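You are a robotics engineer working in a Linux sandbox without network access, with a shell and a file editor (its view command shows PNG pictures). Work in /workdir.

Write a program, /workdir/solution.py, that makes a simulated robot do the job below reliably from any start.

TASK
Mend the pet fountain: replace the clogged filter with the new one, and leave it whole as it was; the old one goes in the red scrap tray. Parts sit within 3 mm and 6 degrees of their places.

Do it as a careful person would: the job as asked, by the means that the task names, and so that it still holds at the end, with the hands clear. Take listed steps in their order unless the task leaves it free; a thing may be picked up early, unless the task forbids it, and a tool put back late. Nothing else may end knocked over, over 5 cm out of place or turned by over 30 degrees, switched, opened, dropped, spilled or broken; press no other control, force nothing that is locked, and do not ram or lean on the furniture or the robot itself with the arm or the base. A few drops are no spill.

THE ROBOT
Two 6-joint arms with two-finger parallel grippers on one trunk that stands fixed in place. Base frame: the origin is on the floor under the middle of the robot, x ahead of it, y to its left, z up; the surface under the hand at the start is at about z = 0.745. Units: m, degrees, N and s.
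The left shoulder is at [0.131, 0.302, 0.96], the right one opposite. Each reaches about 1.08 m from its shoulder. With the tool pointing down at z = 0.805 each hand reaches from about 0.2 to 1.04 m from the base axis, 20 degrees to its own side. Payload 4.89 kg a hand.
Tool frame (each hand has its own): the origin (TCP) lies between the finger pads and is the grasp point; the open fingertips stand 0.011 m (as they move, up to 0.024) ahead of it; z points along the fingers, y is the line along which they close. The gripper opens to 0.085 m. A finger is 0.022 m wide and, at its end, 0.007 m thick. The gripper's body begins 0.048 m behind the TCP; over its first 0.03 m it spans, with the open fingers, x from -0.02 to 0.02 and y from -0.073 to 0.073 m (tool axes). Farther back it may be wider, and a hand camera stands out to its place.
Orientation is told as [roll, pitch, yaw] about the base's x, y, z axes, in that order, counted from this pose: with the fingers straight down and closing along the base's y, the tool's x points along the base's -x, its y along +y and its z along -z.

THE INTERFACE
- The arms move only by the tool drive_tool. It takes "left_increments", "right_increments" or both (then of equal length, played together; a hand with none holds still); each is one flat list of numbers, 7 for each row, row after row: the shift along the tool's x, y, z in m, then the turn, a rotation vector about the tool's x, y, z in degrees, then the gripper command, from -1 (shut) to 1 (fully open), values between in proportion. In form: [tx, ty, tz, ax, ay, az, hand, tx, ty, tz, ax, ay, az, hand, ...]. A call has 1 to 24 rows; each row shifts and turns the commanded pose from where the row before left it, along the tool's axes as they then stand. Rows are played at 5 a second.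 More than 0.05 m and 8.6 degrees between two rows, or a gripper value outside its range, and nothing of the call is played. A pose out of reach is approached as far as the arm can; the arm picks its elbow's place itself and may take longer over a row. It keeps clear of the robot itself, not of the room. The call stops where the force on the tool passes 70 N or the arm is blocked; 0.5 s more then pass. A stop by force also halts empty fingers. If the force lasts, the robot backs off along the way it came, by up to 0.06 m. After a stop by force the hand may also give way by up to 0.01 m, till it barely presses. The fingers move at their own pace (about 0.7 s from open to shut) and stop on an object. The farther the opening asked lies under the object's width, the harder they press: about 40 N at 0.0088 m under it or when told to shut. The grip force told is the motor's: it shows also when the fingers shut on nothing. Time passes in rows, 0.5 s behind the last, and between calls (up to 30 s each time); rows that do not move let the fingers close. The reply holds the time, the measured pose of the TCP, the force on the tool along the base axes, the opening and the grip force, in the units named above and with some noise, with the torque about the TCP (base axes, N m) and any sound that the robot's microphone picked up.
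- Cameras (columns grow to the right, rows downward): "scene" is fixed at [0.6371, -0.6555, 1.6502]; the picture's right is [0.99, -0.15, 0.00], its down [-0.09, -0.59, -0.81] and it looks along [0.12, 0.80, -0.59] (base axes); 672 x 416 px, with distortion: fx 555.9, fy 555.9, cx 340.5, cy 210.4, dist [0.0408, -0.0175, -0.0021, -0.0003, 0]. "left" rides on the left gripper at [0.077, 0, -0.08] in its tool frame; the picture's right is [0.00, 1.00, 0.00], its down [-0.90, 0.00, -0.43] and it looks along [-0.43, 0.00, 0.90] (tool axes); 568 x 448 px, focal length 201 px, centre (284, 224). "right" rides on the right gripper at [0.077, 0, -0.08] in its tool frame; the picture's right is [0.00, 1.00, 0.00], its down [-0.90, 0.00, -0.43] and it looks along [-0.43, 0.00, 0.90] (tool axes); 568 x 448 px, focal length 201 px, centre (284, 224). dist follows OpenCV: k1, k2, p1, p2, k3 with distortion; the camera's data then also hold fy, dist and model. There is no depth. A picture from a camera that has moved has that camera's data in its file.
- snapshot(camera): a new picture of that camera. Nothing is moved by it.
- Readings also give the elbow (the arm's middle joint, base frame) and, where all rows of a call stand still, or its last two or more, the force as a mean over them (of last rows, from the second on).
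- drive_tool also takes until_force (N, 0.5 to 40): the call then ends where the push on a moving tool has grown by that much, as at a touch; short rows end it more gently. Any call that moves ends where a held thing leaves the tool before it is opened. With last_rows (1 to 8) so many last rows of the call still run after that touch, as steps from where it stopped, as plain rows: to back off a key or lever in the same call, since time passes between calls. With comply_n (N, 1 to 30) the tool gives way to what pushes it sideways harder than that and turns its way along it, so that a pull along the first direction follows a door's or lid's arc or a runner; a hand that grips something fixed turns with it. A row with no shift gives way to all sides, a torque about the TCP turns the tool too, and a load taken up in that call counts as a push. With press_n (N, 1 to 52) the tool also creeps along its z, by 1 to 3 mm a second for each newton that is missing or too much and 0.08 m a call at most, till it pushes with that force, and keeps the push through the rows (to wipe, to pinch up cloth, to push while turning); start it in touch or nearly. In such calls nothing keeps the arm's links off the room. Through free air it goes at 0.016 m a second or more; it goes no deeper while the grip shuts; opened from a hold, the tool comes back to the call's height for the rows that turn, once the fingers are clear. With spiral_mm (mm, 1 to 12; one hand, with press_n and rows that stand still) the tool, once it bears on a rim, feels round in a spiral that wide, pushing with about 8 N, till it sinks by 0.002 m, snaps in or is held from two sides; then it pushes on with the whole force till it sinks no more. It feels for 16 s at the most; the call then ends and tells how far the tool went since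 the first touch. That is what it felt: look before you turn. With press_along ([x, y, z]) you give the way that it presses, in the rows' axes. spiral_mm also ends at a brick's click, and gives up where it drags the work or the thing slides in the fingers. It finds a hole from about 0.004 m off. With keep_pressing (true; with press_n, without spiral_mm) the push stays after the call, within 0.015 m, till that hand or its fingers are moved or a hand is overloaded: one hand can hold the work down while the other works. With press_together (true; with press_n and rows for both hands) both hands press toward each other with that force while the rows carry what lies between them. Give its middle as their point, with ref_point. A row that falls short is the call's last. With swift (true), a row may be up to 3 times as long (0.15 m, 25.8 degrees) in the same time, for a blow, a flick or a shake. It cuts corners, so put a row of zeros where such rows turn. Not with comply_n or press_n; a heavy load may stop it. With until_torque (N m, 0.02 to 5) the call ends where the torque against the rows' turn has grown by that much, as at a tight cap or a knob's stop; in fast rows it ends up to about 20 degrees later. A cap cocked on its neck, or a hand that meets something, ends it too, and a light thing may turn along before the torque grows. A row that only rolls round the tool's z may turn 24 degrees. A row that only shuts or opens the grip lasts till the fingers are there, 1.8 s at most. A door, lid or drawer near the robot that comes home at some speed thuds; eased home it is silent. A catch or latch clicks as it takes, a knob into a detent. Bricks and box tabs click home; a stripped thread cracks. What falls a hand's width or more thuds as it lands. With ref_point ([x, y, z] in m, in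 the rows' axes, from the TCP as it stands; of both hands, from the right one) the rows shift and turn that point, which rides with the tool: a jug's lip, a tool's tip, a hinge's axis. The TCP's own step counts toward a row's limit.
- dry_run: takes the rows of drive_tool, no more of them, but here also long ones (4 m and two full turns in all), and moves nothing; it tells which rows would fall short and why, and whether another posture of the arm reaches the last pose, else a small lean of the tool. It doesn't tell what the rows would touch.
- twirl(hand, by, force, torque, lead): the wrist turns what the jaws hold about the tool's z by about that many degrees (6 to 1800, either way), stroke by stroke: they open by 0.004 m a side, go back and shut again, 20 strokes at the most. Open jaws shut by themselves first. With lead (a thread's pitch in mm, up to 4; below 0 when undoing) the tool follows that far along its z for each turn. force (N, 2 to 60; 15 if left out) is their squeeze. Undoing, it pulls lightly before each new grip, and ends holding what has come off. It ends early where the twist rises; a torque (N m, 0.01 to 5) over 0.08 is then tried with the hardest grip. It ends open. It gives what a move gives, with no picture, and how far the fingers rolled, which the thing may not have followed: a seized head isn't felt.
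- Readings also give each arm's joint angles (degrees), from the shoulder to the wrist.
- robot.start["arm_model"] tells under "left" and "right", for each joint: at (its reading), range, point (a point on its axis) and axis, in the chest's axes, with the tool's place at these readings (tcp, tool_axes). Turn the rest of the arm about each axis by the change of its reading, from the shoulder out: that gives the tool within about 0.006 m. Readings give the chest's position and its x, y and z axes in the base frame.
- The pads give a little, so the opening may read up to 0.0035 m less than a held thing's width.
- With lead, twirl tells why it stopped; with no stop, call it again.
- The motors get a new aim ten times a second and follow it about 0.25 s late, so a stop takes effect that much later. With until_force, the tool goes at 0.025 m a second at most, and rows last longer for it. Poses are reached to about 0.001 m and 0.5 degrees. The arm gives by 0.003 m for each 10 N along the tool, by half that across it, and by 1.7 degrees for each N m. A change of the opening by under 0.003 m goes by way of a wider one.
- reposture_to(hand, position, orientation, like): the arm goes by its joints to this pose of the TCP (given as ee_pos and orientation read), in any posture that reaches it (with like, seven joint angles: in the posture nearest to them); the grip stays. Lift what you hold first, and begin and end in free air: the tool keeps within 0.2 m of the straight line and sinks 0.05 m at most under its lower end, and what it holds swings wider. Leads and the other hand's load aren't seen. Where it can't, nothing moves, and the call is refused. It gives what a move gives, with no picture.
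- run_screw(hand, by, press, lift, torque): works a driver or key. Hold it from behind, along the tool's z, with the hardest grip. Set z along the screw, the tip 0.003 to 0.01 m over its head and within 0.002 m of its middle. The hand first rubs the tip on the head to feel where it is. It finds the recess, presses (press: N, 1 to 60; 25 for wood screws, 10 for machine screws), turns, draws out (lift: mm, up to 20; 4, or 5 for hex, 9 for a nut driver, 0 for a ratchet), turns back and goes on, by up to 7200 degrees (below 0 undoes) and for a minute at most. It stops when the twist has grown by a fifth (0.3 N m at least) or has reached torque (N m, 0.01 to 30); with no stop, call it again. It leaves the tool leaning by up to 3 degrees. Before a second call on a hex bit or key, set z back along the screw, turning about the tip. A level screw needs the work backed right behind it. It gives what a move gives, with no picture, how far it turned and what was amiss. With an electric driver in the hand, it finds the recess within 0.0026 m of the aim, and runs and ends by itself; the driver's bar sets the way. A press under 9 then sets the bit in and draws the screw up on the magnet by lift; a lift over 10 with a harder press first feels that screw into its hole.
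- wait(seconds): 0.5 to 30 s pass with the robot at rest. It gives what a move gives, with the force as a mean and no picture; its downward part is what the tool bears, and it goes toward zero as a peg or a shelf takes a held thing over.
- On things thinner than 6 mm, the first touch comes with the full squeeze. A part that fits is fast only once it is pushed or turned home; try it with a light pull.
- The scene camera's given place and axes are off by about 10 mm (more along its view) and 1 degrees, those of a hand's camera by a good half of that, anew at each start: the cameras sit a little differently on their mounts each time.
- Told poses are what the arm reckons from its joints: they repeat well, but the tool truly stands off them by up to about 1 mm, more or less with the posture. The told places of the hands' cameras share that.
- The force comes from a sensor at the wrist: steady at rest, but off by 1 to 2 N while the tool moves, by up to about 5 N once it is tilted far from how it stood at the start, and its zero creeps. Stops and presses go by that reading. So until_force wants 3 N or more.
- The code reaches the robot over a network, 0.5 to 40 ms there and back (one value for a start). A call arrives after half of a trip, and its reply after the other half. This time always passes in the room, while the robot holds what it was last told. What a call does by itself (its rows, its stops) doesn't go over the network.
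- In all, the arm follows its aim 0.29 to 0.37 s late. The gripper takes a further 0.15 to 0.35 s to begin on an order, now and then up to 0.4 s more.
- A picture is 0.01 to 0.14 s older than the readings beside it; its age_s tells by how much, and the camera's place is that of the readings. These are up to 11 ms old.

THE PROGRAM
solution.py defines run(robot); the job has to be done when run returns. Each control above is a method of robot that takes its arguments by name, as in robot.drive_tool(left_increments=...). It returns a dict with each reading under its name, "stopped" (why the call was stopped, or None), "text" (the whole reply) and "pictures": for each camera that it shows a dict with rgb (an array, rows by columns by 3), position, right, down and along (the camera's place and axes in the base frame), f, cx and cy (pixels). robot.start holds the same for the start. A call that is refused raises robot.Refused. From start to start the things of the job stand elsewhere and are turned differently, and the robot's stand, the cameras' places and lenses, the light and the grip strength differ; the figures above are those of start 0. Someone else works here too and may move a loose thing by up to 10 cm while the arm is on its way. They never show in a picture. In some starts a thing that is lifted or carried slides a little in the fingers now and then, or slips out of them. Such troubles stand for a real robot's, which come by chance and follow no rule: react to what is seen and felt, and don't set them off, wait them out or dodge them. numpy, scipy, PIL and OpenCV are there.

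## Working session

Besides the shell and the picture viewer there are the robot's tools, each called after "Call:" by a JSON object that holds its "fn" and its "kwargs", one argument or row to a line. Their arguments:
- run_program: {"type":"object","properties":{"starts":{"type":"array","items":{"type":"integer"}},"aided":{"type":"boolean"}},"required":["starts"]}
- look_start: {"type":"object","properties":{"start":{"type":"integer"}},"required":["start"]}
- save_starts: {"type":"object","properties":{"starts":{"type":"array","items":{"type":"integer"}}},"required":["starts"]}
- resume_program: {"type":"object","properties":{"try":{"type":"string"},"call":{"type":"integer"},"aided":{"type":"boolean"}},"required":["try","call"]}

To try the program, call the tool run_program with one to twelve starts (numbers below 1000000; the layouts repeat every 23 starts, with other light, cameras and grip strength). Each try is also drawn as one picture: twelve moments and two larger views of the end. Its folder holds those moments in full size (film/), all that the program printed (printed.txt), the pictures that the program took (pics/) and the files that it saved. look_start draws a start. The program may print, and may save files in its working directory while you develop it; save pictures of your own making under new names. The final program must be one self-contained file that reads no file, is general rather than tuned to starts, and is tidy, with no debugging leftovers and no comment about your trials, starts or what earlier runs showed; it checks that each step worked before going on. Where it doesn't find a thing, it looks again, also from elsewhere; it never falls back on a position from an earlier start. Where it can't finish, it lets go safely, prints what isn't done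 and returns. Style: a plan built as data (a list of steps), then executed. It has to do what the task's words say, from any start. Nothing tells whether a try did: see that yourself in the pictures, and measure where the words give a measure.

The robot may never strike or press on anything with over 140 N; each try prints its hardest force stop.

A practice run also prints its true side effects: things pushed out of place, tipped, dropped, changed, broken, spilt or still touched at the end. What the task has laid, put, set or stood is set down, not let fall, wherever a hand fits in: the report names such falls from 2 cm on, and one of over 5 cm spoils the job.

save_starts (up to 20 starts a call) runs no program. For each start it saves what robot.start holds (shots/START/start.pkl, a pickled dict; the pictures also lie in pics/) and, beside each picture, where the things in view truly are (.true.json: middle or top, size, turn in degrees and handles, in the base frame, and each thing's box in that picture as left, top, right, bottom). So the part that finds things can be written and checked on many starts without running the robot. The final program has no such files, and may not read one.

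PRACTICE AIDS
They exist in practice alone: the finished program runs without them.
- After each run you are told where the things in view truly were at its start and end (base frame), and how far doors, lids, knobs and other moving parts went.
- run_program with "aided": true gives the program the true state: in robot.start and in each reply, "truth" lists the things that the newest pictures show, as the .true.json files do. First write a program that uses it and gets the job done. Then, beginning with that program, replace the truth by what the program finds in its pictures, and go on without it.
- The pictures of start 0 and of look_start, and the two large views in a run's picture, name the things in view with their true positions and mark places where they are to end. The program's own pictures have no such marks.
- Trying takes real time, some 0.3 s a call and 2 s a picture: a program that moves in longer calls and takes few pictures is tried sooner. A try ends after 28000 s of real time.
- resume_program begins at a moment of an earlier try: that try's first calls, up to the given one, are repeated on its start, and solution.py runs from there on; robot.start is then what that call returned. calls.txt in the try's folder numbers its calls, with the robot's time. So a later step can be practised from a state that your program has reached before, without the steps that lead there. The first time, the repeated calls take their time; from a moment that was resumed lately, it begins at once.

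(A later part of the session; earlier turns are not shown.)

```bash
cd /workdir && cat src/g_job.py
```

```text
# ---------------------------------------------------------------- the job

RIGHT_REST = np.array([0.42, -0.42, 1.05])
# Places of the hand, and its azimuth, for a first look at the table.
LOOKOUTS = [((0.55, 0.12), 45), ((0.5, 0.35), 50), ((0.55, -0.05), 30)]
# Azimuth from the usual one, tilt, distance, and where the fountain is in the picture.
CALIBRATION_SHOTS = [(0, 30, 0.4, 0, 0.3), (0, 50, 0.27, 0, 0), (0, 30, 0.2, 0, 0), (0, 10, 0.24, 0, 0),
                     (40, 25, 0.22, 0.1, 0), (70, 0, 0.24, 0.4, 0.1), (145, -20, 0.24, 0.3, 0),
                     (145, -8, 0.25, 0.1, -0.1)]
# Places over the board, in its frame, from which to look for a part.
STATIONS = [(-0.28, -0.03), (-0.08, 0.0), (-0.22, 0.22), (-0.42, -0.08), (0.08, 0.0), (-0.15, -0.12)]
INSPECTION_SHOTS = [(0, 25, 0.19), (0, 10, 0.16, 0.7, -0.1), (0, 35, 0.16, 0, 0.55), (0, 10, 0.16, -0.7, -0.1)]


class Mender:
    def __init__(self, robot):
        self.robot = robot
        self.left, self.right = Arm(robot, "left"), Arm(robot, "right")
        self.mount, self.balance = np.zeros(6), 1.0
        self.table = self.leaflet_home = None
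        self.part = None                # the part that the left hand took last,
        self.hold = np.zeros(3)         # its foot in the tool's frame,
        self.tilt = TILT                # and the hand's tilt that keeps it level
        self.unseen = []                # parts that haven't been seen to stand since they were touched

    # ------------------------------------------------------------ looking

    def snapshot(self):
        picture = self.robot.snapshot(camera="left")["pictures"]["left"]
        return View(picture, self.left.measured(), self.left.reading("width"), self.mount, self.balance)

    def look(self):
        """A view without the leaflet, which shows drawings of the parts, and without a held part."""
        view = self.snapshot()
        if self.left.holding:
            self.feel_hold(view)
            view.hide(self.part.hull(self.held_foot(), 0.001))
        view.hide(self.table.leaflet.at(np.vstack(LEAFLET)))
        return view

    def held_foot(self):
        tcp, axes = self.left.measured()
        return tcp + axes @ self.hold

    def feel_hold(self, view):
        seen = sight(view, self.part, self.held_foot(), 0.015, 0.002)
        if seen:
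            tcp, axes = self.left.measured()
            self.hold = axes.T @ (seen.place - tcp)

    def spot_bowl(self, view):
        """Follow the bowl; returns whether it was seen."""
        seen = sight(view, BOWL, self.table.bowl, 0.01, 0.0005) or sight(view, BOWL, self.table.bowl, 0.13, 0.0005)
        if seen:
            self.table.bowl = at_height(seen.place, self.table.bowl[2])
        return bool(seen)

    def overlook(self, which):
        """A view of the board and the leaflet from above."""
        along, back, turn = [(-0.2, 0.1, 20), (-0.33, 0.3, 5)][which]
        board = self.table.board
        self.travel(at_height(board.at([along, back, 0]), HIGH_Z), leaning(board.yaw + turn, 32))
        return self.snapshot()

    def spot_leaflet(self):
        for which in (1, 0):
            view = self.overlook(which)
            leaflet = find_leaflet([view], self.table.board)
            if leaflet:
                view.hide(leaflet.at(np.vstack(LEAFLET)))
                self.table.leaflet = leaflet
                self.table.overviews.append(view)
                return leaflet
        raise Setback("the leaflet isn't to be seen")

    def peer(self, target, turn, tilt, distance, *aside):
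        """A view of a target from about that side and distance, or None if the arm has no room."""
        pose = self.table.roomiest([camera_pose(target, turn + more, tilt, distance * farther, *aside)
                                    for farther in (1, 1.25, 1.5) for more in (0, 20, 40, 60)])
        if pose and self.way_to(*pose):
            self.travel(*pose)
            return self.look()

    def inspect(self, part, middle):
        """How a part lies, from several sides."""
        views = []
        for shot in INSPECTION_SHOTS[:1] if part is DISC else INSPECTION_SHOTS:
            if view := self.peer(middle, *shot):
                views.append(view)
        if part is DISC and views:
            return fit_tilted_disc(views[0], middle, 0.03)
        if len(views) > 1:
            return way_up(views, part, fit_lying(views, part, middle))
        return Sighting(middle, 0.0)

    def search(self, part):
        """Look for a part over its last place, then from one station after another."""
        table = self.table
        stations = [table.board.at([along, back, 0.01]) for along, back in STATIONS]
        for middle in [table.ground(table.place_of(part))] * (part in self.unseen) + stations:
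            view = self.peer(middle, 0, TILT, 0.36)
            if not view:
                continue
            self.spot_bowl(view)
            seen = sight(view, part, table.seat(part), 0.01, 0.003)
            if seen and seen.tilt() < 3 and table.seated(part, seen.place):
                return seen
            guesses = [(middle, 0.25), (table.seat(DISC), 0.09)] + [(middle + CAGE.height * UP, 0.25)] * (part is DISC)
            found = [seen for guess, span in guesses if (seen := sight(view, part, guess, span, 0.006))]
            found = sorted(found, key=lambda seen: seen.quality)[-1:]
            if part in FILTERS and found and found[0].quality > 0.7 and not table.in_bowl(found[0].place):
                return found[0]
            for other in PARTS:
                if other is not part and part in (*FILTERS, CAGE):     # their colours are easily mistaken
                    view.hide(other.hull(table.place_of(other), 0.01 if other is DISC else 0.002))
            if part is DISC:
                found.append(fit_tilted_disc(view, middle + 0.03 * UP, 0.2))
            else:
                found += [fit_lying([view], part, place + part.height / 2 * UP)
                          for place in likely_places(view, part, middle, 0.25, 2, standing=False)]
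            for guess in found:
                if guess.quality > 0.25:
                    seen = self.inspect(part, guess.middle(part))
                    if seen.quality > (0.4 if part in FILTERS else 0.5):
                        return seen
        raise Trouble(f"the {part.name} isn't to be found")

    def locate(self, part, tilt=TILT):
        """Hover over a part till it is seen at rest; returns its place."""
        table = self.table
        for _ in range(8):
            guess = table.place_of(part)
            self.travel(*part_grip(part, guess + HOVER * UP, table.grip_lean(part, guess, tilt)[1], tilt))
            view = self.look()
            if part not in table.loose:
                self.spot_bowl(view)
            expected = table.place_of(part)
            seen = sight(view, part, expected, 0.02, 0.004) or sight(view, part, expected, 0.13, 0.004)
            if not seen:
                self.unseen = [part]
                self.recover()
            elif apart(table.note(part, seen.place), guess) < 0.004:
                return table.note(part, seen.place)
        raise Setback(f"the {part.name} doesn't come to rest")

    # ------------------------------------------------------------ moving

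    def way_to(self, place, axes, low=CLEAR_Z):
        arm = self.left
        if apart(arm.place, place) < 0.015 and np.abs(arm.axes - axes).max() < 0.1:
            return [(place, axes)]
        return self.table.way((arm.place, arm.axes), (place, axes), low)

    def travel(self, place, axes, low=CLEAR_Z):
        """Take the left hand to a pose, over all that is on the way and at least so high."""
        arm, way = self.left, self.way_to(place, axes, low)
        if not way:
            raise Setback("the left arm has no way to go")
        for pose in way:
            if np.linalg.norm(pose[0] - arm.place) > 0.003 or np.abs(pose[1] - arm.axes).max() > 0.02:
                arm.go(*pose)

    def carry(self, foot, azimuth=None, step=0.03, **guards):
        """Move the held part, level, to a place; returns whether a touch ended the move."""
        if azimuth is None:
            return self.left.go(foot - self.left.axes @ self.hold, None, step, **guards)
        axes = leaning(azimuth, self.tilt)
        return self.left.go(foot - axes @ self.hold, axes, step, **guards)

    def bring(self, place, azimuth):
        """Take the lifted part to a place, still higher than the post."""
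        axes = leaning(azimuth, self.tilt)
        tcp = at_height(place, CARRY_Z + hanging(self.part)) - axes @ self.hold
        self.travel(tcp, axes, tcp[2] - 0.003)

    def lift(self):
        self.carry(at_height(self.left.place + self.left.axes @ self.hold, CARRY_Z + hanging(self.part)), step=0.015)

    def descend(self, part, place, axes):
        """Put the open fingers round a part."""
        if self.left.go(place, axes, step=0.005, until_force=6):
            self.left.go(self.left.place + 0.05 * UP)
            self.unseen = [part]
            raise Setback(f"the fingers met something by the {part.name}")

    def grasp(self, part, foot, width):
        arm = self.left
        tcp, axes = arm.measured()
        self.unseen = [part, CAGE] if part is DISC else [part]
        if abs(arm.open_to(width - 0.009) - width + 0.001) > 0.004 or arm.reading("finger_force") < 10:
            arm.open_to(width + 0.02)
            raise Setback(f"the fingers didn't shut on the {part.name}")
        self.part, self.hold, arm.holding = part, axes.T @ (foot - tcp) * [1, 0, 1], True
        self.tilt = lean_of(tcp, axes)[1]
        self.table.loose[part] = foot

    def pick(self, part, tilt=TILT):
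        """Grip a part wherever it stands and lift it over the post's height."""
        table, arm = self.table, self.left
        if not arm.holding:
            arm.opening = min(part.waist + 0.022, WIDEST)
            foot = self.locate(part, tilt)
            room, azimuth = table.grip_lean(part, foot, tilt)
            if room <= 0:
                self.move_out(part, Sighting(foot, 1.0))
                raise Setback(f"the {part.name} stood in a tight place")
            for height in (0.045, 0.0):
                pose = part_grip(part, foot + height * UP, azimuth, tilt)
                arm.go(*pose) if height else self.descend(part, *pose)
                seen = sight(self.look(), part, foot, 0.015, 0.003)
                if not seen or apart(seen.place, foot) > 0.004:
                    raise Setback(f"the {part.name} has moved")
                foot = table.note(part, seen.place)
            self.grasp(part, foot, part.waist)
        self.lift()

    def lower(self, part):
        """Bring the held part down on a free spot; returns where it touched."""
        spot = self.table.free_spot(part)
        self.bring(spot, self.table.grip_lean(part, spot, self.tilt)[1])
        self.look()
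        self.carry(spot + (hanging(part) + 0.05) * UP, step=0.02)
        if not self.carry(spot - 0.012 * UP, step=0.005, until_force=3):
            raise Setback(f"the {part.name} met no ground")
        return self.table.note(part, self.held_foot())

    def let_go(self, part):
        """Open, rise, and see that the part stands."""
        foot = self.table.note(part, self.held_foot())
        self.left.open_to(part.waist + 0.02)
        self.left.go(self.left.place + 0.08 * UP, step=0.02)
        seen = sight(self.look(), part, foot, 0.02, 0.004)
        if not seen or seen.tilt() > 4:
            raise Setback(f"the {part.name} doesn't stand where it was put")
        self.table.note(part, seen.place)
        self.unseen = []

    def push_home(self, part):
        """Push the held part down, feeling for the post if it sticks; returns whether it came home."""
        arm, seat, force = self.left, self.table.seat(part)[2], 15 if part is SPOUT else 8
        for feeling in (False, True, False, True, False):
            if feeling:
                arm.play([np.zeros(6)] * 2, press_n=force, spiral_mm=4, press_along=(-arm.axes[2]).tolist())
            else:
                arm.go(arm.place - (self.held_foot()[2] - seat + 0.011) * UP, step=0.005, until_force=force)
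            if "snap" in arm.reply.get("heard", "") if part is SPOUT else self.held_foot()[2] < seat + 0.01:
                return True
        return False

    def slide_on(self, part):
        """Slide the held part down the post to its seat."""
        table, arm, over = self.table, self.left, CARRY_Z + hanging(part)
        azimuth = table.grip_lean(part, table.seat(part))[1]
        asides = [(part.radius + 0.05) * heading(azimuth + side) for side in (0, 40, -40)]
        for aside in asides if part is DISC else [0] + asides:      # from over the post the disc hides the bowl
            self.bring(table.bowl - aside, azimuth)
            if self.spot_bowl(self.look()):
                break
        else:
            raise Setback("the bowl isn't to be seen")
        for _ in range(5):
            error = at_height(table.bowl, over) - self.held_foot()
            arm.go(arm.place + error, step=0.03)
            if np.linalg.norm(error[:2]) < 0.001:
                break
            view = self.look()
            if part is not DISC:
                self.spot_bowl(view)
        if not self.push_home(part):
            self.carry(at_height(self.held_foot(), over + part.height))
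            self.lower(part)
            arm.open_to(part.waist + 0.02)
            raise Setback(f"the {part.name} didn't slide down the post")
        self.let_go(part)
        if part in table.loose:
            raise Setback(f"the {part.name} isn't in its seat")

    def move_out(self, part, seen):
        """Grip a part as it lies and set it down in the open, as upright as can be; returns its axis then."""
        arm = self.left
        self.table.loose[part] = seen.middle(part) - part.height / 2 * UP
        grip, (tcp, axes), width = self.table.righting(part, seen)
        arm.opening = width + 0.016
        self.travel(grip[0] + 0.06 * UP, grip[1])
        self.descend(part, *grip)
        self.grasp(part, self.table.loose[part], width)
        try:
            self.travel(tcp + (hanging(part) + 0.03) * UP, axes, CLEAR_Z + 0.01 + 2 * hanging(part))
            arm.go(tcp - 0.004 * UP, step=0.004, until_force=3)
        except Setback:
            if not arm.holding:
                raise
            self.lower(part)
        self.table.loose[part] = self.table.ground(self.held_foot())
        arm.open_to(width + 0.025)
        arm.go(arm.place + 0.08 * UP, step=0.02)
        return axes @ grip[1].T @ seen.axis

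    def stand_up(self, part):
        """Find a part that may have fallen, and see to it that it stands."""
        table, expected = self.table, np.zeros(3)
        for _ in range(6):
            seen = self.search(part)
            if abs(seen.axis[2]) < 0.3 and expected @ seen.axis < -0.5:
                seen = seen.reversed(part)
            if part is OLD_FILTER and table.in_tray(seen.middle(part)):
                table.loose[part] = seen.middle(part)
                return
            if seen.tilt() < (3 if part is DISC else 8):
                place = table.note(part, seen.place)
                if part not in table.loose or place[2] == table.ground(place)[2] or table.cage_covered() and part is DISC:
                    return
            expected = self.move_out(part, seen)
        raise Trouble(f"the {part.name} won't stand")

    def recover(self):
        """Look after the parts that left the hand unseen."""
        table = self.table
        if self.unseen and not self.left.holding:
            if self.part is self.unseen[0] and self.left.slipped:
                table.loose[self.part], self.left.slipped = table.ground(self.held_foot()), False
            for part in list(self.unseen):
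                hidden = table.cage_covered() or DISC not in table.loose and CAGE not in table.loose
                if part is not CAGE or not hidden:
                    self.stand_up(part)
            self.unseen = []

    def slide_leaflet(self, goal):
        """Take the leaflet by its near edge with the right hand and slide it along the table."""
        table, arm = self.table, self.right
        start = self.spot_leaflet()
        arm.opening = 0.05
        tcp, axes = leaflet_grip(start, 0.08)
        arm.go(tcp + 0.05 * UP, axes)
        try:
            arm.go(tcp, axes)
            if apart(start.place, self.spot_leaflet().place) > 0.01:
                raise Setback("the leaflet has moved")
            if arm.go(*leaflet_grip(start), step=0.005, until_force=6) or not 0.001 < arm.open_to(0) < 0.01:
                raise Setback("the fingers missed the leaflet's edge")
            arm.holding, self.leaflet_home = True, self.leaflet_home or start
            for share in (1 / 3, 2 / 3, 1):
                stage = Frame(start.place + share * (goal.place - start.place), start.yaw + share * (goal.yaw - start.yaw))
                if arm.go(*leaflet_grip(stage), step=0.005, turn=2, until_force=20):
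                    raise Setback("the leaflet caught on something")
        finally:
            arm.open_to(0.05)
            arm.go(arm.place - 0.08 * arm.axes[:, 2], step=0.02)
            arm.go(arm.place + 0.05 * UP)
            arm.go(RIGHT_REST, posture(0, 0, 0))
        now = self.spot_leaflet()
        if apart(now.place, goal.place) > 0.025 or abs(now.yaw - goal.yaw) > 8:
            raise Setback("the leaflet didn't follow the hand")

    # ------------------------------------------------------------ the steps

    def first_look(self):
        self.right.go(RIGHT_REST)
        self.left.go(at_height(self.left.place, HIGH_Z))
        for place, azimuth in LOOKOUTS:
            self.left.go(np.array([*place, HIGH_Z]), leaning(azimuth, 35))
            view = self.snapshot()
            board = find_board([view])
            leaflet = board and find_leaflet([view], board)
            if not leaflet:
                continue
            balance = grey_balance(view, board)
            view.rgb *= balance
            self.balance = self.balance * balance
            view.hide(leaflet.at(np.vstack(LEAFLET)))
            bowl, tray = find_fountain(view, board), find_tray([view], board)
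            if bowl is not None and tray:
                return Table(board, table_depth([view], board), leaflet, bowl, tray)
        raise Trouble("the fountain, its board, the tray and the leaflet aren't all to be found")

    def survey(self):
        self.table = table = self.first_look()
        views = [view for shot in CALIBRATION_SHOTS if (view := self.peer(table.bowl + 0.085 * UP, *shot))]
        calibration = fit_mount(views, table.bowl)
        if calibration is None:
            raise Setback("the camera couldn't be calibrated")
        self.mount, table.bowl = calibration[0], calibration[1] - DISC.seat * UP
        views = [self.overlook(which) for which in (0, 1)]
        table.board = find_board(views) or table.board
        table.leaflet = find_leaflet(views, table.board) or table.leaflet
        for view in views:
            view.hide(table.leaflet.at(np.vstack(LEAFLET)))
        table.tray = find_tray(views, table.board) or table.tray
        table.depth, table.overviews = table_depth(views, table.board), views

    def clear_way(self):
        if self.leaflet_home or self.table.scrap_lean()[0] < 0.02:
            self.slide_leaflet(self.table.leaflet_siding())

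    def take_off(self, part):
        if self.left.holding or part not in self.table.loose:
            self.pick(part)
            self.lower(part)
            self.let_go(part)

    def scrap(self, part):
        table = self.table
        if not self.left.holding and table.in_tray(table.place_of(part)):
            return
        self.pick(part, table.scrap_lean()[2])
        self.bring(table.way_to_tray()[0], table.best_lean(part, table.way_to_tray()[:1], [self.tilt])[1])
        table.tray = find_tray([self.look()], table.board) or table.tray
        half_way, over, floor = table.way_to_tray()
        room, azimuth, _ = table.best_lean(part, [half_way, over, floor], [self.tilt])
        if room <= 0:
            raise Trouble("the arm can't get to the tray")
        self.carry(over, azimuth)
        tray = find_tray([self.look()], table.board)
        if not tray or apart(tray.place, table.tray.place) > 0.016:
            raise Setback("the tray has moved")
        if not self.carry(floor - 0.01 * UP, step=0.004, until_force=3) or self.held_foot()[2] > floor[2] + 0.006:
            raise Setback(f"the {part.name} didn't reach the tray's floor")
        foot = table.note(part, self.held_foot())
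        self.left.open_to(part.waist + 0.01)
        self.left.go(self.left.place - 0.05 * self.left.axes[:, 2] + 0.02 * UP, step=0.015)
        seen = sight(self.look(), part, foot, 0.03, 0.003)
        self.carry(half_way + 0.02 * UP)
        if not (seen and table.in_tray(seen.place)):
            raise Setback(f"the {part.name} isn't seen in the tray")
        self.unseen = []

    def fit(self, part):
        if part is DISC:
            self.fit_cage()
        if part in self.table.loose or part is SPOUT:      # it counts as home only once it was heard to snap
            self.pick(part)
            self.slide_on(part)

    def fit_cage(self):
        """The cage may stand under the disc; if it clings to that, both go on together."""
        table = self.table
        if CAGE not in table.loose:
            return
        if self.part is DISC and self.left.holding or table.cage_covered() or DISC not in table.loose:
            self.pick(DISC)
            if table.raised(self.lower(DISC)):
                self.lift()
                self.slide_on(DISC)
            else:
                self.let_go(DISC)
        if DISC in table.loose:
            self.fit(CAGE)
        if CAGE in table.loose:
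            raise Setback("the cage isn't under the disc")

    def put_leaflet_back(self):
        if self.leaflet_home:
            self.slide_leaflet(self.leaflet_home)
            self.leaflet_home = None
        else:
            self.overlook(0)

    def withdraw(self):
        """Set down what is held, put the leaflet back if it has room, and clear the hands."""
        if self.left.holding:
            self.lift()
            self.lower(self.part)
            self.left.open_to(WIDEST)
        self.left.go(at_height(self.left.place, max(self.left.place[2], CLEAR_Z)))
        if self.table and all(self.table.ground(place)[2] == BOARD_Z for place in self.table.loose.values()):
            self.put_leaflet_back()


PLAN = [
    ("survey the table and calibrate the camera", Mender.survey),
    ("slide the leaflet out of the arm's way", Mender.clear_way),
    ("find the new filter", Mender.stand_up, NEW_FILTER),
    ("take off the spout", Mender.take_off, SPOUT),
    ("take off the dome", Mender.take_off, DOME),
    ("take off the disc", Mender.take_off, DISC),
    ("take off the cage", Mender.take_off, CAGE),
    ("lay the clogged filter in the scrap tray", Mender.scrap, OLD_FILTER),
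    ("fit the new filter", Mender.fit, NEW_FILTER),
    ("fit the cage", Mender.fit_cage),
    ("fit the disc", Mender.fit, DISC),
    ("fit the dome", Mender.fit, DOME),
    ("push the spout home", Mender.fit, SPOUT),
    ("put the leaflet back", Mender.put_leaflet_back),
]
TRIES = 6


def carry_out(mender, words, action, *arguments):
    for _ in range(TRIES):
        try:
            mender.recover()
            return action(mender, *arguments)
        except Setback as setback:
            print(f"Again: {words}, as {setback}.")
    raise Trouble(f"{TRIES} tries have failed")


def run(robot):
    mender = Mender(robot)
    for number, step in enumerate(PLAN):
        try:
            carry_out(mender, *step)
        except (Trouble, robot.Refused) as trouble:
            print(f"Stopped, as {trouble}. Not done: " + "; ".join(words for words, *_ in PLAN[number:]) + ".")
            try:
                mender.withdraw()
            except (Trouble, Setback, robot.Refused) as trouble:
                print(f"Couldn't tidy up, as {trouble}.")
            return
    print("The fountain is whole, with the new filter; the clogged one lies in the scrap tray.")
```

```bash
cd /workdir && cat harness.py x_slip.py x_bowl.py rp.py fn.sh sub.py; ls runs | tail -30
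```

```text
# ======== development harness
import pickle as _pk, sys as _sys, traceback as _tb
_F=[]
_print=print
def _trace(*a): _F.append(' '.join(str(x) for x in a))
def print(*a): _trace(*a); _print(*[str(x)[:150] for x in a])
class _Spy:
    def __init__(s, robot):
        s._r=robot; s.start=robot.start; s.Refused=robot.Refused; s.log=[]; s.last=robot.start; s.n=0; s.truth={}
        s._keep('start',{},robot.start,'start')
    def _tag(s):
        f=_sys._getframe(2); out=[]
        while f and f.f_code.co_name not in('run','_real_run'):
            n=f.f_code.co_name
            if n not in('carry_out','play','go','look','<listcomp>','<genexpr>'):
                p=f.f_locals.get('part'); out.append(n+('(%s)'%p.name.split()[0] if hasattr(p,'name') else ''))
            f=f.f_back
        return '/'.join(out[::-1])
    def _keep(s,what,k,r,tag):
        d={a:b for a,b in r.items() if a!='pictures'}
        d['pictures']={c:{a:b for a,b in p.items() if a!='rgb'} for c,p in r.get('pictures',{}).items()}
        for t in r.get('truth',[]): s.truth[t['name']]=t
        e=dict(n=s.n,tag=tag,reply=d,what=what,args=k)
        if what=='snapshot':
            c=k['camera']; e['cam']=c
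            if c!='scene': e.update(pose=(np.array(s.last[c+'_ee_pos']),posture(*s.last[c+'_orientation'])),width=s.last[c+'_width'])
        elif 'clock' in r and what!='start':
            s.last=r; a='right' if 'right_increments' in k else 'left'; e['side']=a
            extra=['!'+l[:170] for l in r['text'].split('\n') if not l.startswith(('left_','right_','chest','clock','hardest','left joints','right joints','truth','stopped'))]
            _trace('%3d %5.1f'%(s.n,r['clock']),a[0],tag,r[a+'_ee_pos'],'F',r[a+'_force'],'w',r[a+'_width'],r[a+'_finger_force'],{x:y for x,y in k.items() if 'incr' not in x} or '',(r['stopped'] or '')[:70],*extra)
        s.log.append(e); s.n+=1
    def __getattr__(s,name):
        def call(**k):
            tag=s._tag(); r=getattr(s._r,name)(**k); s._keep(name,k,r,tag); return r
        return call
def _watch(name):
    f=globals()[name]
    def g(*a,**k):
        r=f(*a,**k)
        if name=='sight': _trace('      sight',a[1].name,np.round(a[2],3),a[3],'->',r and (r.place.round(4),round(r.quality,2),round(r.tilt(),1)))
        else: _trace('     ',name,'->',r)
        return r
    globals()[name]=g
for _n in ('sight','find_board','find_leaflet','find_tray','find_fountain'):
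    if _n in globals(): _watch(_n)
_real_run=run
def run(robot):
    np.set_printoptions(suppress=True,precision=4,linewidth=200)
    spy=_Spy(robot)
    try: _real_run(spy)
    except Exception: _trace(_tb.format_exc()); _print(_tb.format_exc()[-500:])
    finally:
        _pk.dump(spy.log,open('log.pkl','wb')); open('trace.txt','w').write('\n'.join(_F)+'\n')


# ---- experiment: let things fall at random moments to test the recovery
RNG=np.random.default_rng(); HAZARD=1/70; SLIPS=[0]
_play=Arm.play
def play(arm,steps,**guards):
    if arm.side=='left' and arm.holding and not guards and np.any(steps) and SLIPS[0]<4 and 'move_out' not in arm.robot._tag():
        hits=np.nonzero(RNG.random(len(steps))<HAZARD)[0]
        if len(hits):
            k=max(int(hits[0])-1,0); SLIPS[0]+=1; g0=arm.opening/WIDEST*2-1; g1=(float(arm.reading('width'))+0.007)/WIDEST*2-1
            rows=[float(v) for i,s in enumerate(list(steps)[:k+4]) for v in (*s,g0 if i<k else g1)]
            arm.reply=arm.robot.drive_tool(left_increments=rows); arm.place,arm.axes=arm.measured()
            arm.open_to(arm.opening+0.03); arm.slipped=True
            raise Setback('INJECT')
    return _play(arm,steps,**guards)
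Arm.play=play
TN={SPOUT:'yellow spout',DOME:'blue fountain dome',DISC:'drinking disc',CAGE:'filter cage',OLD_FILTER:'clogged filter',NEW_FILTER:'new filter'}
_search=Mender.search
def search(m,part):
    seen=None
    try: seen=_search(m,part); return seen
    finally:
        t=m.robot.truth.get(TN[part])
        if t: _trace('   SEEN',part.name,'true',t['centre'],'r %d'%(1000*apart(t['centre'],m.table.bowl)),'tilt',t['tilt'],*(('got',round(seen.tilt()),((seen.middle(part)-t['centre'])*1000).round(1),round(seen.quality,2)) if seen else ()))
Mender.search=search


# ---- experiment: let things fall over the bowl
RNG=np.random.default_rng()
TN={SPOUT:'yellow spout',DOME:'blue fountain dome',DISC:'drinking disc',CAGE:'filter cage',OLD_FILTER:'clogged filter',NEW_FILTER:'new filter'}
DROP=[OLD_FILTER,NEW_FILTER,CAGE,DISC,DOME,SPOUT]; DROP=[p for p,c in zip(DROP,(0.5,0.7,0.7,0.25,0.4,0.4)) if RNG.random()<c]
def drop(m,part):
    if part in DROP:
        DROP.remove(part); arm=m.left
        m.bring(m.table.bowl+RNG.uniform(0.012,0.085)*heading(RNG.uniform(150,320) if part is not OLD_FILTER else RNG.uniform(20,70)),m.table.grip_lean(part,m.table.seat(part),m.tilt)[1])
        arm.open_to(float(arm.reading('width'))+0.007); arm.open_to(arm.opening+0.02); arm.slipped=True
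        raise Setback('INJECT')
_slide_on=Mender.slide_on; _pick=Mender.pick
def slide_on(m,part): drop(m,part); return _slide_on(m,part)
def pick(m,part,*a):
    _pick(m,part,*a)
    if part is OLD_FILTER: drop(m,part)
Mender.slide_on=slide_on; Mender.pick=pick
_search=Mender.search
def search(m,part):
    seen=None
    try: seen=_search(m,part); return seen
    finally:
        t=m.robot.truth.get(TN[part])
        if t: _trace('   SEEN',part.name,'true',t['centre'],'r %d'%(1000*apart(t['centre'],m.table.bowl)),'tilt',t['tilt'],*(('got',round(seen.tilt()),((seen.middle(part)-t['centre'])*1000).round(1),round(seen.quality,2)) if seen else ()))
Mender.search=search
# replay logged replies through the program
from vt import *
import glob
class End(Exception): pass
class Replay:
    class Refused(Exception): pass
    def __init__(s,run):
        s.L=pickle.load(open(run+'/log.pkl','rb')); s.n=0; s.start=s.L[0]['reply']; s.shots={x['n']:x for x in ds.shots(run)}
    def next(s,what):
        s.n+=1
        if s.n>=len(s.L) or s.L[s.n]['what']!=what: raise End('%d %s'%(s.n,what))
        return s.L[s.n]['reply']
    def drive_tool(s,**k): return s.next('drive_tool')
    def snapshot(s,camera):
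        r=s.next('snapshot'); r['pictures'][camera]['rgb']=ds.rgb(s.shots[s.n]); return r
def mender_of(run,steps=3):
    m=Mender(Replay('runs/'+run))
    for st in PLAN[:steps]: carry_out(m,*st)
    return m
def draw(T,marks=(),out='my/a.png'):
    g=T.board.at(square(np.array([-0.1,0.15,0.01]),0.5,0.00125)); v=T.overviews[-1]
    im=np.clip(v.sample(v.rgb,g),0,255).astype(np.uint8)[::-1].copy()
    px=lambda p:(int((T.board.local(p)[0]+0.6)/0.00125),int((0.65-T.board.local(p)[1])/0.00125))
    for p,pl in T.loose.items(): cv2.circle(im,px(pl),int(p.radius/0.00125),(255,0,0),2)
    for pl,r,c in marks: cv2.circle(im,px(pl),max(int(r/0.00125),1),c,1)
    cv2.imwrite(out,im[:,:,::-1])
t () 
{ 
    awk -v a=$2 -v b=$3 '{ if ($1 ~ /^[0-9]+$/) n=$1; if (n>=a && n<=b) print }' runs/$1/trace.txt | sed 's/array//g; s/np.float64//; s/stopped in row/STOP/; s/(left hand): the force on the tool changed.*//; s/  */ /g' | cut -c1-${4:-170}
}
ev(){ grep -n "SEEN\|Again\|Stopped\|!\|stopped in" runs/$1/trace.txt | grep -v "lower(\|slide_leaflet" | sed 's/array//g; s/np.float64//; s/stopped in row/STOP/; s/(left hand): the force on the tool changed[^!]*//; s/left hand out of reach, approached as far as the arm can//; s/(1 is at the shoulder)//; s/  */ /g; s/flip([a-z]*)\///; s/^[0-9]*://; s/w 0\.[0-9]* [0-9.]* //' | cut -c1-${2:-200}; }
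def sub(f,a,b):
    s=open('src/'+f).read(); assert s.count(a)==1,(f,a,s.count(a)); open('src/'+f,'w').write(s.replace(a,b))
026_start41
026_start42
026_start43
026_start44
026_start45
026_start46
027_start47
027_start48
027_start49
027_start50
027_start51
027_start52
027_start53
027_start54
027_start55
027_start56
027_start57
027_start58
028_start54
028_start59
028_start60
028_start61
028_start62
028_start63
028_start64
028_start65
028_start66
028_start67
028_start68
028_start69
```

```bash
cd /workdir && . ./fn.sh; for r in 54 59 60 61 62 63 64 65 66 67 68 69; do echo == $r; ev 028_start$r 170 | grep -i "SEEN\|Stopped" | tail -5; done; cat g5.py; cat g4.py; cat vt.py | head -40
```

```text
== 54
 SEEN new filter true [0.789, -0.129, 0.764] r 351 tilt 0 got 0 [1. 0.2 2.4] 0.83
 SEEN disc true [0.919, 0.198, 0.815] r 1 tilt 0 got 0 [ 0.2 -1.1 1.4] 1.0
 SEEN cage true [0.913, 0.091, 0.782] r 108 tilt 90 got 94 [0.4 1.6 1. ] 0.6
Stopped, as the hand can't get at the cage. Not done: fit the cage; fit the disc; fit the dome; push the spout home; put the leaflet back.
== 59
 SEEN new filter true [0.894, 0.188, 0.775] r 45 tilt 15 got 13 [-0.2 -1.2 1. ] 0.46
 SEEN new filter true [0.624, 0.08, 0.764] r 302 tilt 0 got 0 [-0.1 0.8 4.5] 1.0
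 SEEN new filter true [0.624, 0.081, 0.764] r 301 tilt 0 got 0 [-0. -0.4 3.6] 1.0
 SEEN cage true [0.902, 0.18, 0.787] r 57 tilt 90
Stopped, as the cage isn't to be found. Not done: fit the cage; fit the disc; fit the dome; push the spout home; put the leaflet back.
== 60
 SEEN new filter true [0.873, 0.066, 0.775] r 140 tilt 148 got 0 [ -3.2 3.8 -11.2] 0.71
 SEEN new filter true [0.873, 0.066, 0.775] r 140 tilt 148 got 30 [ 0.3 1.6 -0.2] 0.81
 SEEN new filter true [0.6, -0.02, 0.754] r 388 tilt 180 got 0 [0.8 0.4 0.3] 0.81
 SEEN cage true [0.899, 0.15, 0.79] r 52 tilt 75 got 117 [-1.8 -0.8 9.5] 0.56
Stopped, as the hand can't get at the cage. Not done: fit the cage; fit the disc; fit the dome; push the spout home; put the leaflet back.
== 61
 SEEN clogged filter true [0.606, -0.026, 0.754] r 379 tilt 0 got 0 [ 0.3 -1. -4.1] 0.72
 SEEN clogged filter true [0.545, -0.002, 0.754] r 412 tilt 0 got 0 [ 0.7 -1.7 -3.8] 0.82
 SEEN cage true [0.833, 0.226, 0.791] r 51 tilt 72 got 121 [-3.1 -6. 10.1] 0.52
 SEEN cage true [0.835, 0.219, 0.791] r 50 tilt 70
Stopped, as the cage isn't to be found. Not done: fit the cage; fit the disc; fit the dome; push the spout home; put the leaflet back.
== 62
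 SEEN new filter true [0.641, -0.026, 0.754] r 355 tilt 0 got 1 [1. 0.9 0.8] 0.64
 SEEN new filter true [0.853, 0.179, 0.783] r 64 tilt 90
 SEEN new filter true [0.853, 0.179, 0.783] r 63 tilt 90
Stopped, as the new filter isn't to be found. Not done: fit the new filter; fit the cage; fit the disc; fit the dome; push the spout home; put the leaflet back.
== 63
 SEEN disc true [0.597, 0.266, 0.756] r 289 tilt 0 got 0 [ 0.6 0.6 -0.4] 1.0
 SEEN cage true [0.849, 0.123, 0.782] r 117 tilt 90 got 89 [ 0.1 0.4 -0.4] 0.64
 SEEN cage true [0.641, 0.109, 0.772] r 274 tilt 0 got 1 [ 0.4 1.1 -1.4] 0.75
 SEEN cage true [0.891, 0.155, 0.835] r 79 tilt 0 got 1 [ 0.4 1.2 -1.7] 0.87
 SEEN cage true [0.639, 0.11, 0.772] r 275 tilt 0 got 1 [ 0.5 0.6 -1.2] 0.75
== 64
 SEEN cage true [0.874, 0.182, 0.79] r 52 tilt 72 got 173 [-3.9 0.5 14.5] 0.51
 SEEN cage true [0.874, 0.182, 0.79] r 52 tilt 72 got 174 [-0.8 -1.9 13.9] 0.5
 SEEN cage true [0.874, 0.182, 0.79] r 52 tilt 72 got 155 [-2. 1.3 17. ] 0.51
 SEEN cage true [0.874, 0.182, 0.79] r 52 tilt 72 got 119 [-4.5 0.4 17.1] 0.51
Stopped, as 6 tries have failed. Not done: fit the cage; fit the disc; fit the dome; push the spout home; put the leaflet back.
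== 65
 SEEN new filter true [0.696, 0.081, 0.764] r 301 tilt 180 got 0 [1. 0.1 2.1] 1.0
 SEEN disc true [0.73, 0.06, 0.766] r 304 tilt 0 got 0 [ 0.8 -0.3 0.8] 1.0
 SEEN cage true [0.647, 0.244, 0.772] r 224 tilt 0 got 2 [0.4 0.4 0. ] 0.76
 SEEN cage true [0.81, 0.307, 0.791] r 50 tilt 73 got 111 [-0.9 -1.1 3. ] 0.58
Stopped, as the hand can't get at the cage. Not done: fit the cage; fit the disc; fit the dome; push the spout home; put the leaflet back.
== 66
 SEEN new filter true [0.711, -0.004, 0.764] r 293 tilt 180 got 0 [-0.1 -0.4 2.4] 0.99
 SEEN dome true [0.835, 0.219, 0.823] r 49 tilt 9 got 7 [ 0.1 -0.2 1.9] 0.7
 SEEN dome true [0.718, -0.011, 0.766] r 295 tilt 0 got 3 [ 0.3 -0.4 2.6] 0.76
 SEEN spout true [0.848, 0.191, 0.815] r 54 tilt 0 got 2 [-0.2 -0.2 2.9] 0.66
 SEEN spout true [0.62, 0.101, 0.763] r 294 tilt 0 got 4 [-0.6 -0.8 2.1] 0.73
== 67
 SEEN new filter true [0.66, 0.052, 0.764] r 289 tilt 0 got 0 [-0.1 0.2 2.4] 1.0
 SEEN clogged filter true [0.91, 0.257, 0.782] r 35 tilt 139 got 40 [ 0.3 -0.5 -0.1] 0.52
 SEEN clogged filter true [0.54, 0.038, 0.754] r 394 tilt 180 got 1 [-0.5 -0. 0.5] 0.52
 SEEN new filter true [0.894, 0.199, 0.781] r 36 tilt 141 got 36 [-0.3 -1.4 0.9] 0.61
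 SEEN new filter true [0.625, 0.081, 0.764] r 299 tilt 180 got 0 [-1.6 0.6 2.8] 1.0
== 68
 SEEN cage true [0.874, 0.177, 0.787] r 58 tilt 90
 SEEN cage true [0.874, 0.177, 0.787] r 58 tilt 90
 SEEN cage true [0.874, 0.177, 0.787] r 57 tilt 90
 SEEN cage true [0.874, 0.177, 0.787] r 58 tilt 90
Stopped, as 6 tries have failed. Not done: fit the cage; fit the disc; fit the dome; push the spout home; put the leaflet back.
== 69
 SEEN new filter true [0.612, 0.04, 0.754] r 428 tilt 0 got 0 [1.3 1.3 1.8] 0.72
 SEEN clogged filter true [0.773, 0.49, 0.769] r 53 tilt 180 got 2 [0.5 0.8 0.8] 0.5
 SEEN clogged filter true [0.43, 0.221, 0.754] r 385 tilt 180 got 0 [ 2. -0.5 -2. ] 0.78
 SEEN new filter true [0.697, 0.456, 0.775] r 46 tilt 16 got 14 [-0. 1.2 0.5] 0.43
 SEEN new filter true [0.615, 0.039, 0.754] r 427 tilt 0 got 0 [0.2 0.7 0.1] 0.89
from f3 import *
items=[]
for run,key in (('028_start59','cage'),('028_start60','cage'),('028_start61','cage'),('028_start64','cage'),('028_start65','cage'),('028_start68','cage'),('028_start62','new')):
    runcal('runs/'+run); Gs=[(G,t) for G,t in groups(run,key) if t['tilt']>45 and t['tilt']<120]
    G,t=Gs[0]; row=[pcrop(s,np.array(t['centre']),'%s %d %s'%(run[-2:],s['n'],t['tilt']),0.06,200) for s in G][:4]
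    items+=row+[(np.zeros_like(row[0][0]),'')]*(4-len(row))
ds.sheet(items,'my/a.png',8)
from rp import *
m=mender_of('027_start52',3); T=m.table
for p in (SPOUT,DOME,DISC,CAGE,OLD_FILTER): T.loose[p]=np.array([0.3,0.8,0.755])
for part in (NEW_FILTER,CAGE):
 for r in (0.048,0.054) if part is NEW_FILTER else (0.052,):
  for ang in (0,90,180,270):
    foot=T.bowl+r*heading(ang)+0.004*UP; best={}
    for margin in (0.016,0.008):
      skin=gripper_skin(part.waist+margin)
      for az in np.arange(0,360,10):
        for tilt in range(-30,41,5):
          ax=leaning(az,tilt)
          for deep in (0.016,0.008):
            for off in (0,-0.006,0.006):
              tip=foot+(part.height-deep)*UP+off*heading(az); tcp=tip-fingertip(part.waist)*ax[:,2]
              g=T.gaps(tcp+skin@ax.T,part).min()
              k=(margin,deep,abs(off))
              if g>best.get(k,(0,))[0] and T.room('left',tcp,ax,np.empty((0,3)),part)>0.003: best[k]=(round(g,4),az,tilt,off)
    print(part.name,r,ang,{k:tuple(float(x) for x in v) for k,v in best.items()})
import ds,pickle,sys,time,numpy as np
exec(''.join(open('src/'+f).read() for f in sorted(ds.os.listdir('src')) if f[0] in 'abcdefg' and f.endswith('.py')))
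np.set_printoptions(suppress=True,linewidth=200)
CAL=pickle.load(open('my/cal.pkl','rb')); BAL={}
def view(s):
    run=s['run']; m=CAL[run]
    if run not in BAL:
        q=[x for x in ds.shots(run) if x['tag']=='cal'][6]; v=View({**q,'rgb':ds.rgb(q)},q['pose'],q['width'],m[:6],1)
        P=square(at_height(m[6:9],0.755)-0.15*heading(45)-0.03*heading(135),0.06,0.003); g=np.median(v.sample(v.rgb,P)[v.sees(P)],0); BAL[run]=g.mean()/g
    return View({**s,'rgb':ds.rgb(s)},s['pose'],s['width'],m[:6],BAL[run])
NAMES={'yellow spout':SPOUT,'blue fountain dome':DOME,'drinking disc':DISC,'filter cage':CAGE,'clogged filter':OLD_FILTER,'new filter':NEW_FILTER,'pet fountain bowl':BOWL}
def true(s,name):
    t=s['truth'][name]; return np.array([*t['centre'][:2],t['foot_top_z'][0]])
try: RC=pickle.load(open('my/rc.pkl','rb'))
except Exception: RC={}
def runcal(run):
    if run not in RC:
        S=ds.shots(run); mk=lambda s,m,b:View({**s,'rgb':ds.rgb(s)},s['pose'],s['width'],m,b)
        v=mk(S[0],np.zeros(6),1); b=find_board([v]); bal=grey_balance(v,b); v=mk(S[0],np.zeros(6),bal)
        v.hide(find_leaflet([v],b).at(np.vstack(LEAFLET)))
        m=fit_mount([mk(s,np.zeros(6),bal) for s in S if s['tag'].endswith(('survey/snapshot','survey/peer/snapshot'))],find_fountain(v,b))
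        RC[run]=(m[0],bal,m[1]-DISC.seat*UP); pickle.dump(RC,open('my/rc.pkl','wb'))
    return RC[run]
_old_view=view
def view(s):
    if s['run'] in CAL: return _old_view(s)
    m,b,_=runcal(s['run']); return View({**s,'rgb':ds.rgb(s)},s['pose'],s['width'],m,b)
def crop(s,p,half=0.05,step=0.0004,gain=1.0):
    v=view(s); return (np.clip(v.sample(v.rgb,square(p,half,step))*gain,0,255).astype(np.uint8),s['run'][-3:]+' %d '%s['n']+s['tag'][-26:-9])
```

```bash
cd /workdir && . ./fn.sh; ev 028_start68 220 | head -20; echo; ev 028_start62 220 | head; cat f3.py f4.py
```

```text
 SEEN new filter true [0.765, -0.017, 0.764] r 278 tilt 0 got 0 [0.5 1.2 1.5] 1.0
 49 76.8 l take_off(spout)/pick(spout)/pick(spout)/lift/carry [0.8798, 0.2316, 0.9025] F [-0.5, 1.7, -2.5] !heard: pop
 99 138.0 l scrap(clogged)/pick(clogged)/drop(clogged)/open_to [0.9207, 0.2726, 0.9015] F [-0.5, 1.2, -1.9] !heard: thud
Again: lay the clogged filter in the scrap tray, as INJECT.
 SEEN clogged filter true [0.922, 0.273, 0.769] r 54 tilt 0 got 2 [-0.1 0.8 0.8] 0.65
123 181.0 l recover(clogged)/stand_up(clogged)/move_out(clogged) [0.5403, 0.0343, 0.7783] F [0.3, 0.1, -0.5] {'until_force': 3} STOP 9 
 SEEN clogged filter true [0.547, 0.034, 0.754] r 392 tilt 0 got 0 [ 1.3 -0. -3.9] 0.8
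142 206.2 l scrap(clogged)/carry [1.0681, 0.3993, 0.7865] F [-0.7, 1.3, -0.5] {'until_force': 3} STOP 12 
Again: fit the new filter, as INJECT.
 SEEN new filter true [0.847, 0.206, 0.775] r 46 tilt 164 got 14 [-0.1 0.6 2.1] 0.51
187 279.6 l recover(new)/stand_up(new)/move_out(new) [0.536, 0.0377, 0.7776] F [0.3, 0.5, -0.3] {'until_force': 3} STOP 9 
 SEEN new filter true [0.547, 0.033, 0.754] r 393 tilt 180 got 0 [0.9 0.7 1. ] 0.65
223 326.3 l fit(new)/slide_on(new)/slide_on(new)/push_home(new) [0.8808, 0.2325, 0.8096] F [-0.2, 1.3, -0.1] {'until_force': 8} STOP 21 
Again: fit the cage, as INJECT.
354 489.2 l recover(cage)/stand_up(cage)/search(cage)/search(cage)/inspect(cage)/peer/travel [0.2589, 0.1509, 0.872] F [1.3, 1.4, -1.3] !: row 2 (row 2: the arm would meet the robot's body; short by 0.03 m and 0.0 degree
 SEEN cage true [0.874, 0.177, 0.787] r 58 tilt 90
Again: fit the cage, as the left arm fell short.
458 627.7 l recover(cage)/stand_up(cage)/search(cage)/search(cage)/inspect(cage)/peer/travel [0.2611, 0.1513, 0.8705] F [0.3, 0.8, -1.8] !: row 2 (row 2: the arm would meet the robot's body; short by 0.02 m and 0.0 degre
 SEEN cage true [0.874, 0.177, 0.787] r 58 tilt 90
Again: fit the cage, as the left arm fell short.

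 SEEN new filter true [0.641, -0.026, 0.754] r 355 tilt 0 got 1 [1. 0.9 0.8] 0.64
 66 103.0 l take_off(spout)/pick(spout)/pick(spout)/lift/carry [0.8803, 0.231, 0.9028] F [0.6, 0.0, 0.0] !heard: pop
135 194.3 l scrap(clogged)/carry [1.0666, 0.3988, 0.7867] F [0.6, 0.1, 1.0] {'until_force': 3} STOP 12 
Again: fit the new filter, as INJECT.
224 316.3 l recover(new)/stand_up(new)/search(new)/search(new)/inspect(new)/peer/travel [0.2358, 0.1554, 0.8972] F [0.7, 0.2, -0.4] !: row 1 (row 1: the arm would meet the robot's body; short by 0.015 m and 0.0 degrees)
 SEEN new filter true [0.853, 0.179, 0.783] r 64 tilt 90
Again: fit the new filter, as the left arm fell short.
 SEEN new filter true [0.853, 0.179, 0.783] r 63 tilt 90
Stopped, as the new filter isn't to be found. Not done: fit the new filter; fit the cage; fit the disc; fit the dome; push the spout home; put the leaflet back.
from vt import *
import itertools
TN={'new':'new filter','spout':'yellow spout','dome':'blue fountain dome','cage':'filter cage','clogged':'clogged filter'}
def groups(run,key):
    A=ds.shots('runs/'+run); out=[]
    for k,G in itertools.groupby(A,key=lambda s:'inspect(%s)'%key in s['tag']):
        G=list(G)
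        T=[s['truth'][TN[key]] for s in G if TN[key] in s['truth']]
        if k and T: out.append((G,T[-1]))
    return out
def runcal(run):
    if run not in RC:
        S=ds.shots(run); mk=lambda s,m,b:View({**s,'rgb':ds.rgb(s)},s['pose'],s['width'],m,b)
        v=mk(S[0],np.zeros(6),1); b=find_board([v]); bal=grey_balance(v,b); v=mk(S[0],np.zeros(6),bal)
        v.hide(find_leaflet([v],b).at(np.vstack(LEAFLET)))
        m=fit_mount([mk(s,np.zeros(6),bal) for s in S if s['tag'].endswith(('survey/snapshot','survey/peer/snapshot'))],find_fountain(v,b))
        RC[run]=(m[0],bal,m[1]-DISC.seat*UP); pickle.dump(RC,open('my/rc.pkl','wb'))
    return RC[run]
def pcrop(s,c,lab,half=0.036,n=170):
    v=view(s); g=np.linspace(-half,half,n); P=c+g[None,:,None]*v.axes[0]+g[:,None,None]*v.axes[1]
    return np.clip(v.sample(v.rgb,P),0,255).astype(np.uint8),lab
if __name__=='__main__':
  items=[]
  for run,key,idx in (('025_start25','spout',(0,1,2,5)),('025_start31','spout',(0,1)),('025_start25','cage',(0,2,5))):
    runcal('runs/'+run); Gs=groups(run,key)
    for i in idx:
        G,t=Gs[i]
        row=[pcrop(s,np.array(t['centre']),'%s %d %s'%(run[-2:],s['n'],t['tilt']),0.026 if key=='spout' else 0.04,150) for s in G][:4]
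        items+=row+[(np.zeros_like(row[0][0]),'')]*(4-len(row))
  ds.sheet(items,'my/a.png',8)
from f3 import *
for run in sys.argv[1].split(','):
  runcal('runs/'+run)
  for key in sys.argv[2].split(','):
    part=NAMES[TN[key]]
    for G,t in groups(run,key):
        V=[view(s) for s in G]; c=np.array(t['centre'])
        if len(V)<2 or not V[0].sees(c[None,None]) or V[0].grain(c)>0.0016: continue
        s=fit_lying(V,part,c+[0.005,-0.004,0]); r=way_up(V,part,s)
        extra=''
        if part not in FILTERS:
            o=fit_contours(V,part,r.middle(part),-r.axis); extra='q %.2f m %.2f | other q %.2f m %.2f'%(r.quality,mouths_match(V,part,r),o.quality,mouths_match(V,part,o))
        print(run[-2:],G[0]['n'],key,len(V),t['tilt'],'->',round(r.tilt()),round(bearing(r.axis)),((r.middle(part)-c)*1000).round(1),extra or round(r.quality,2))
```

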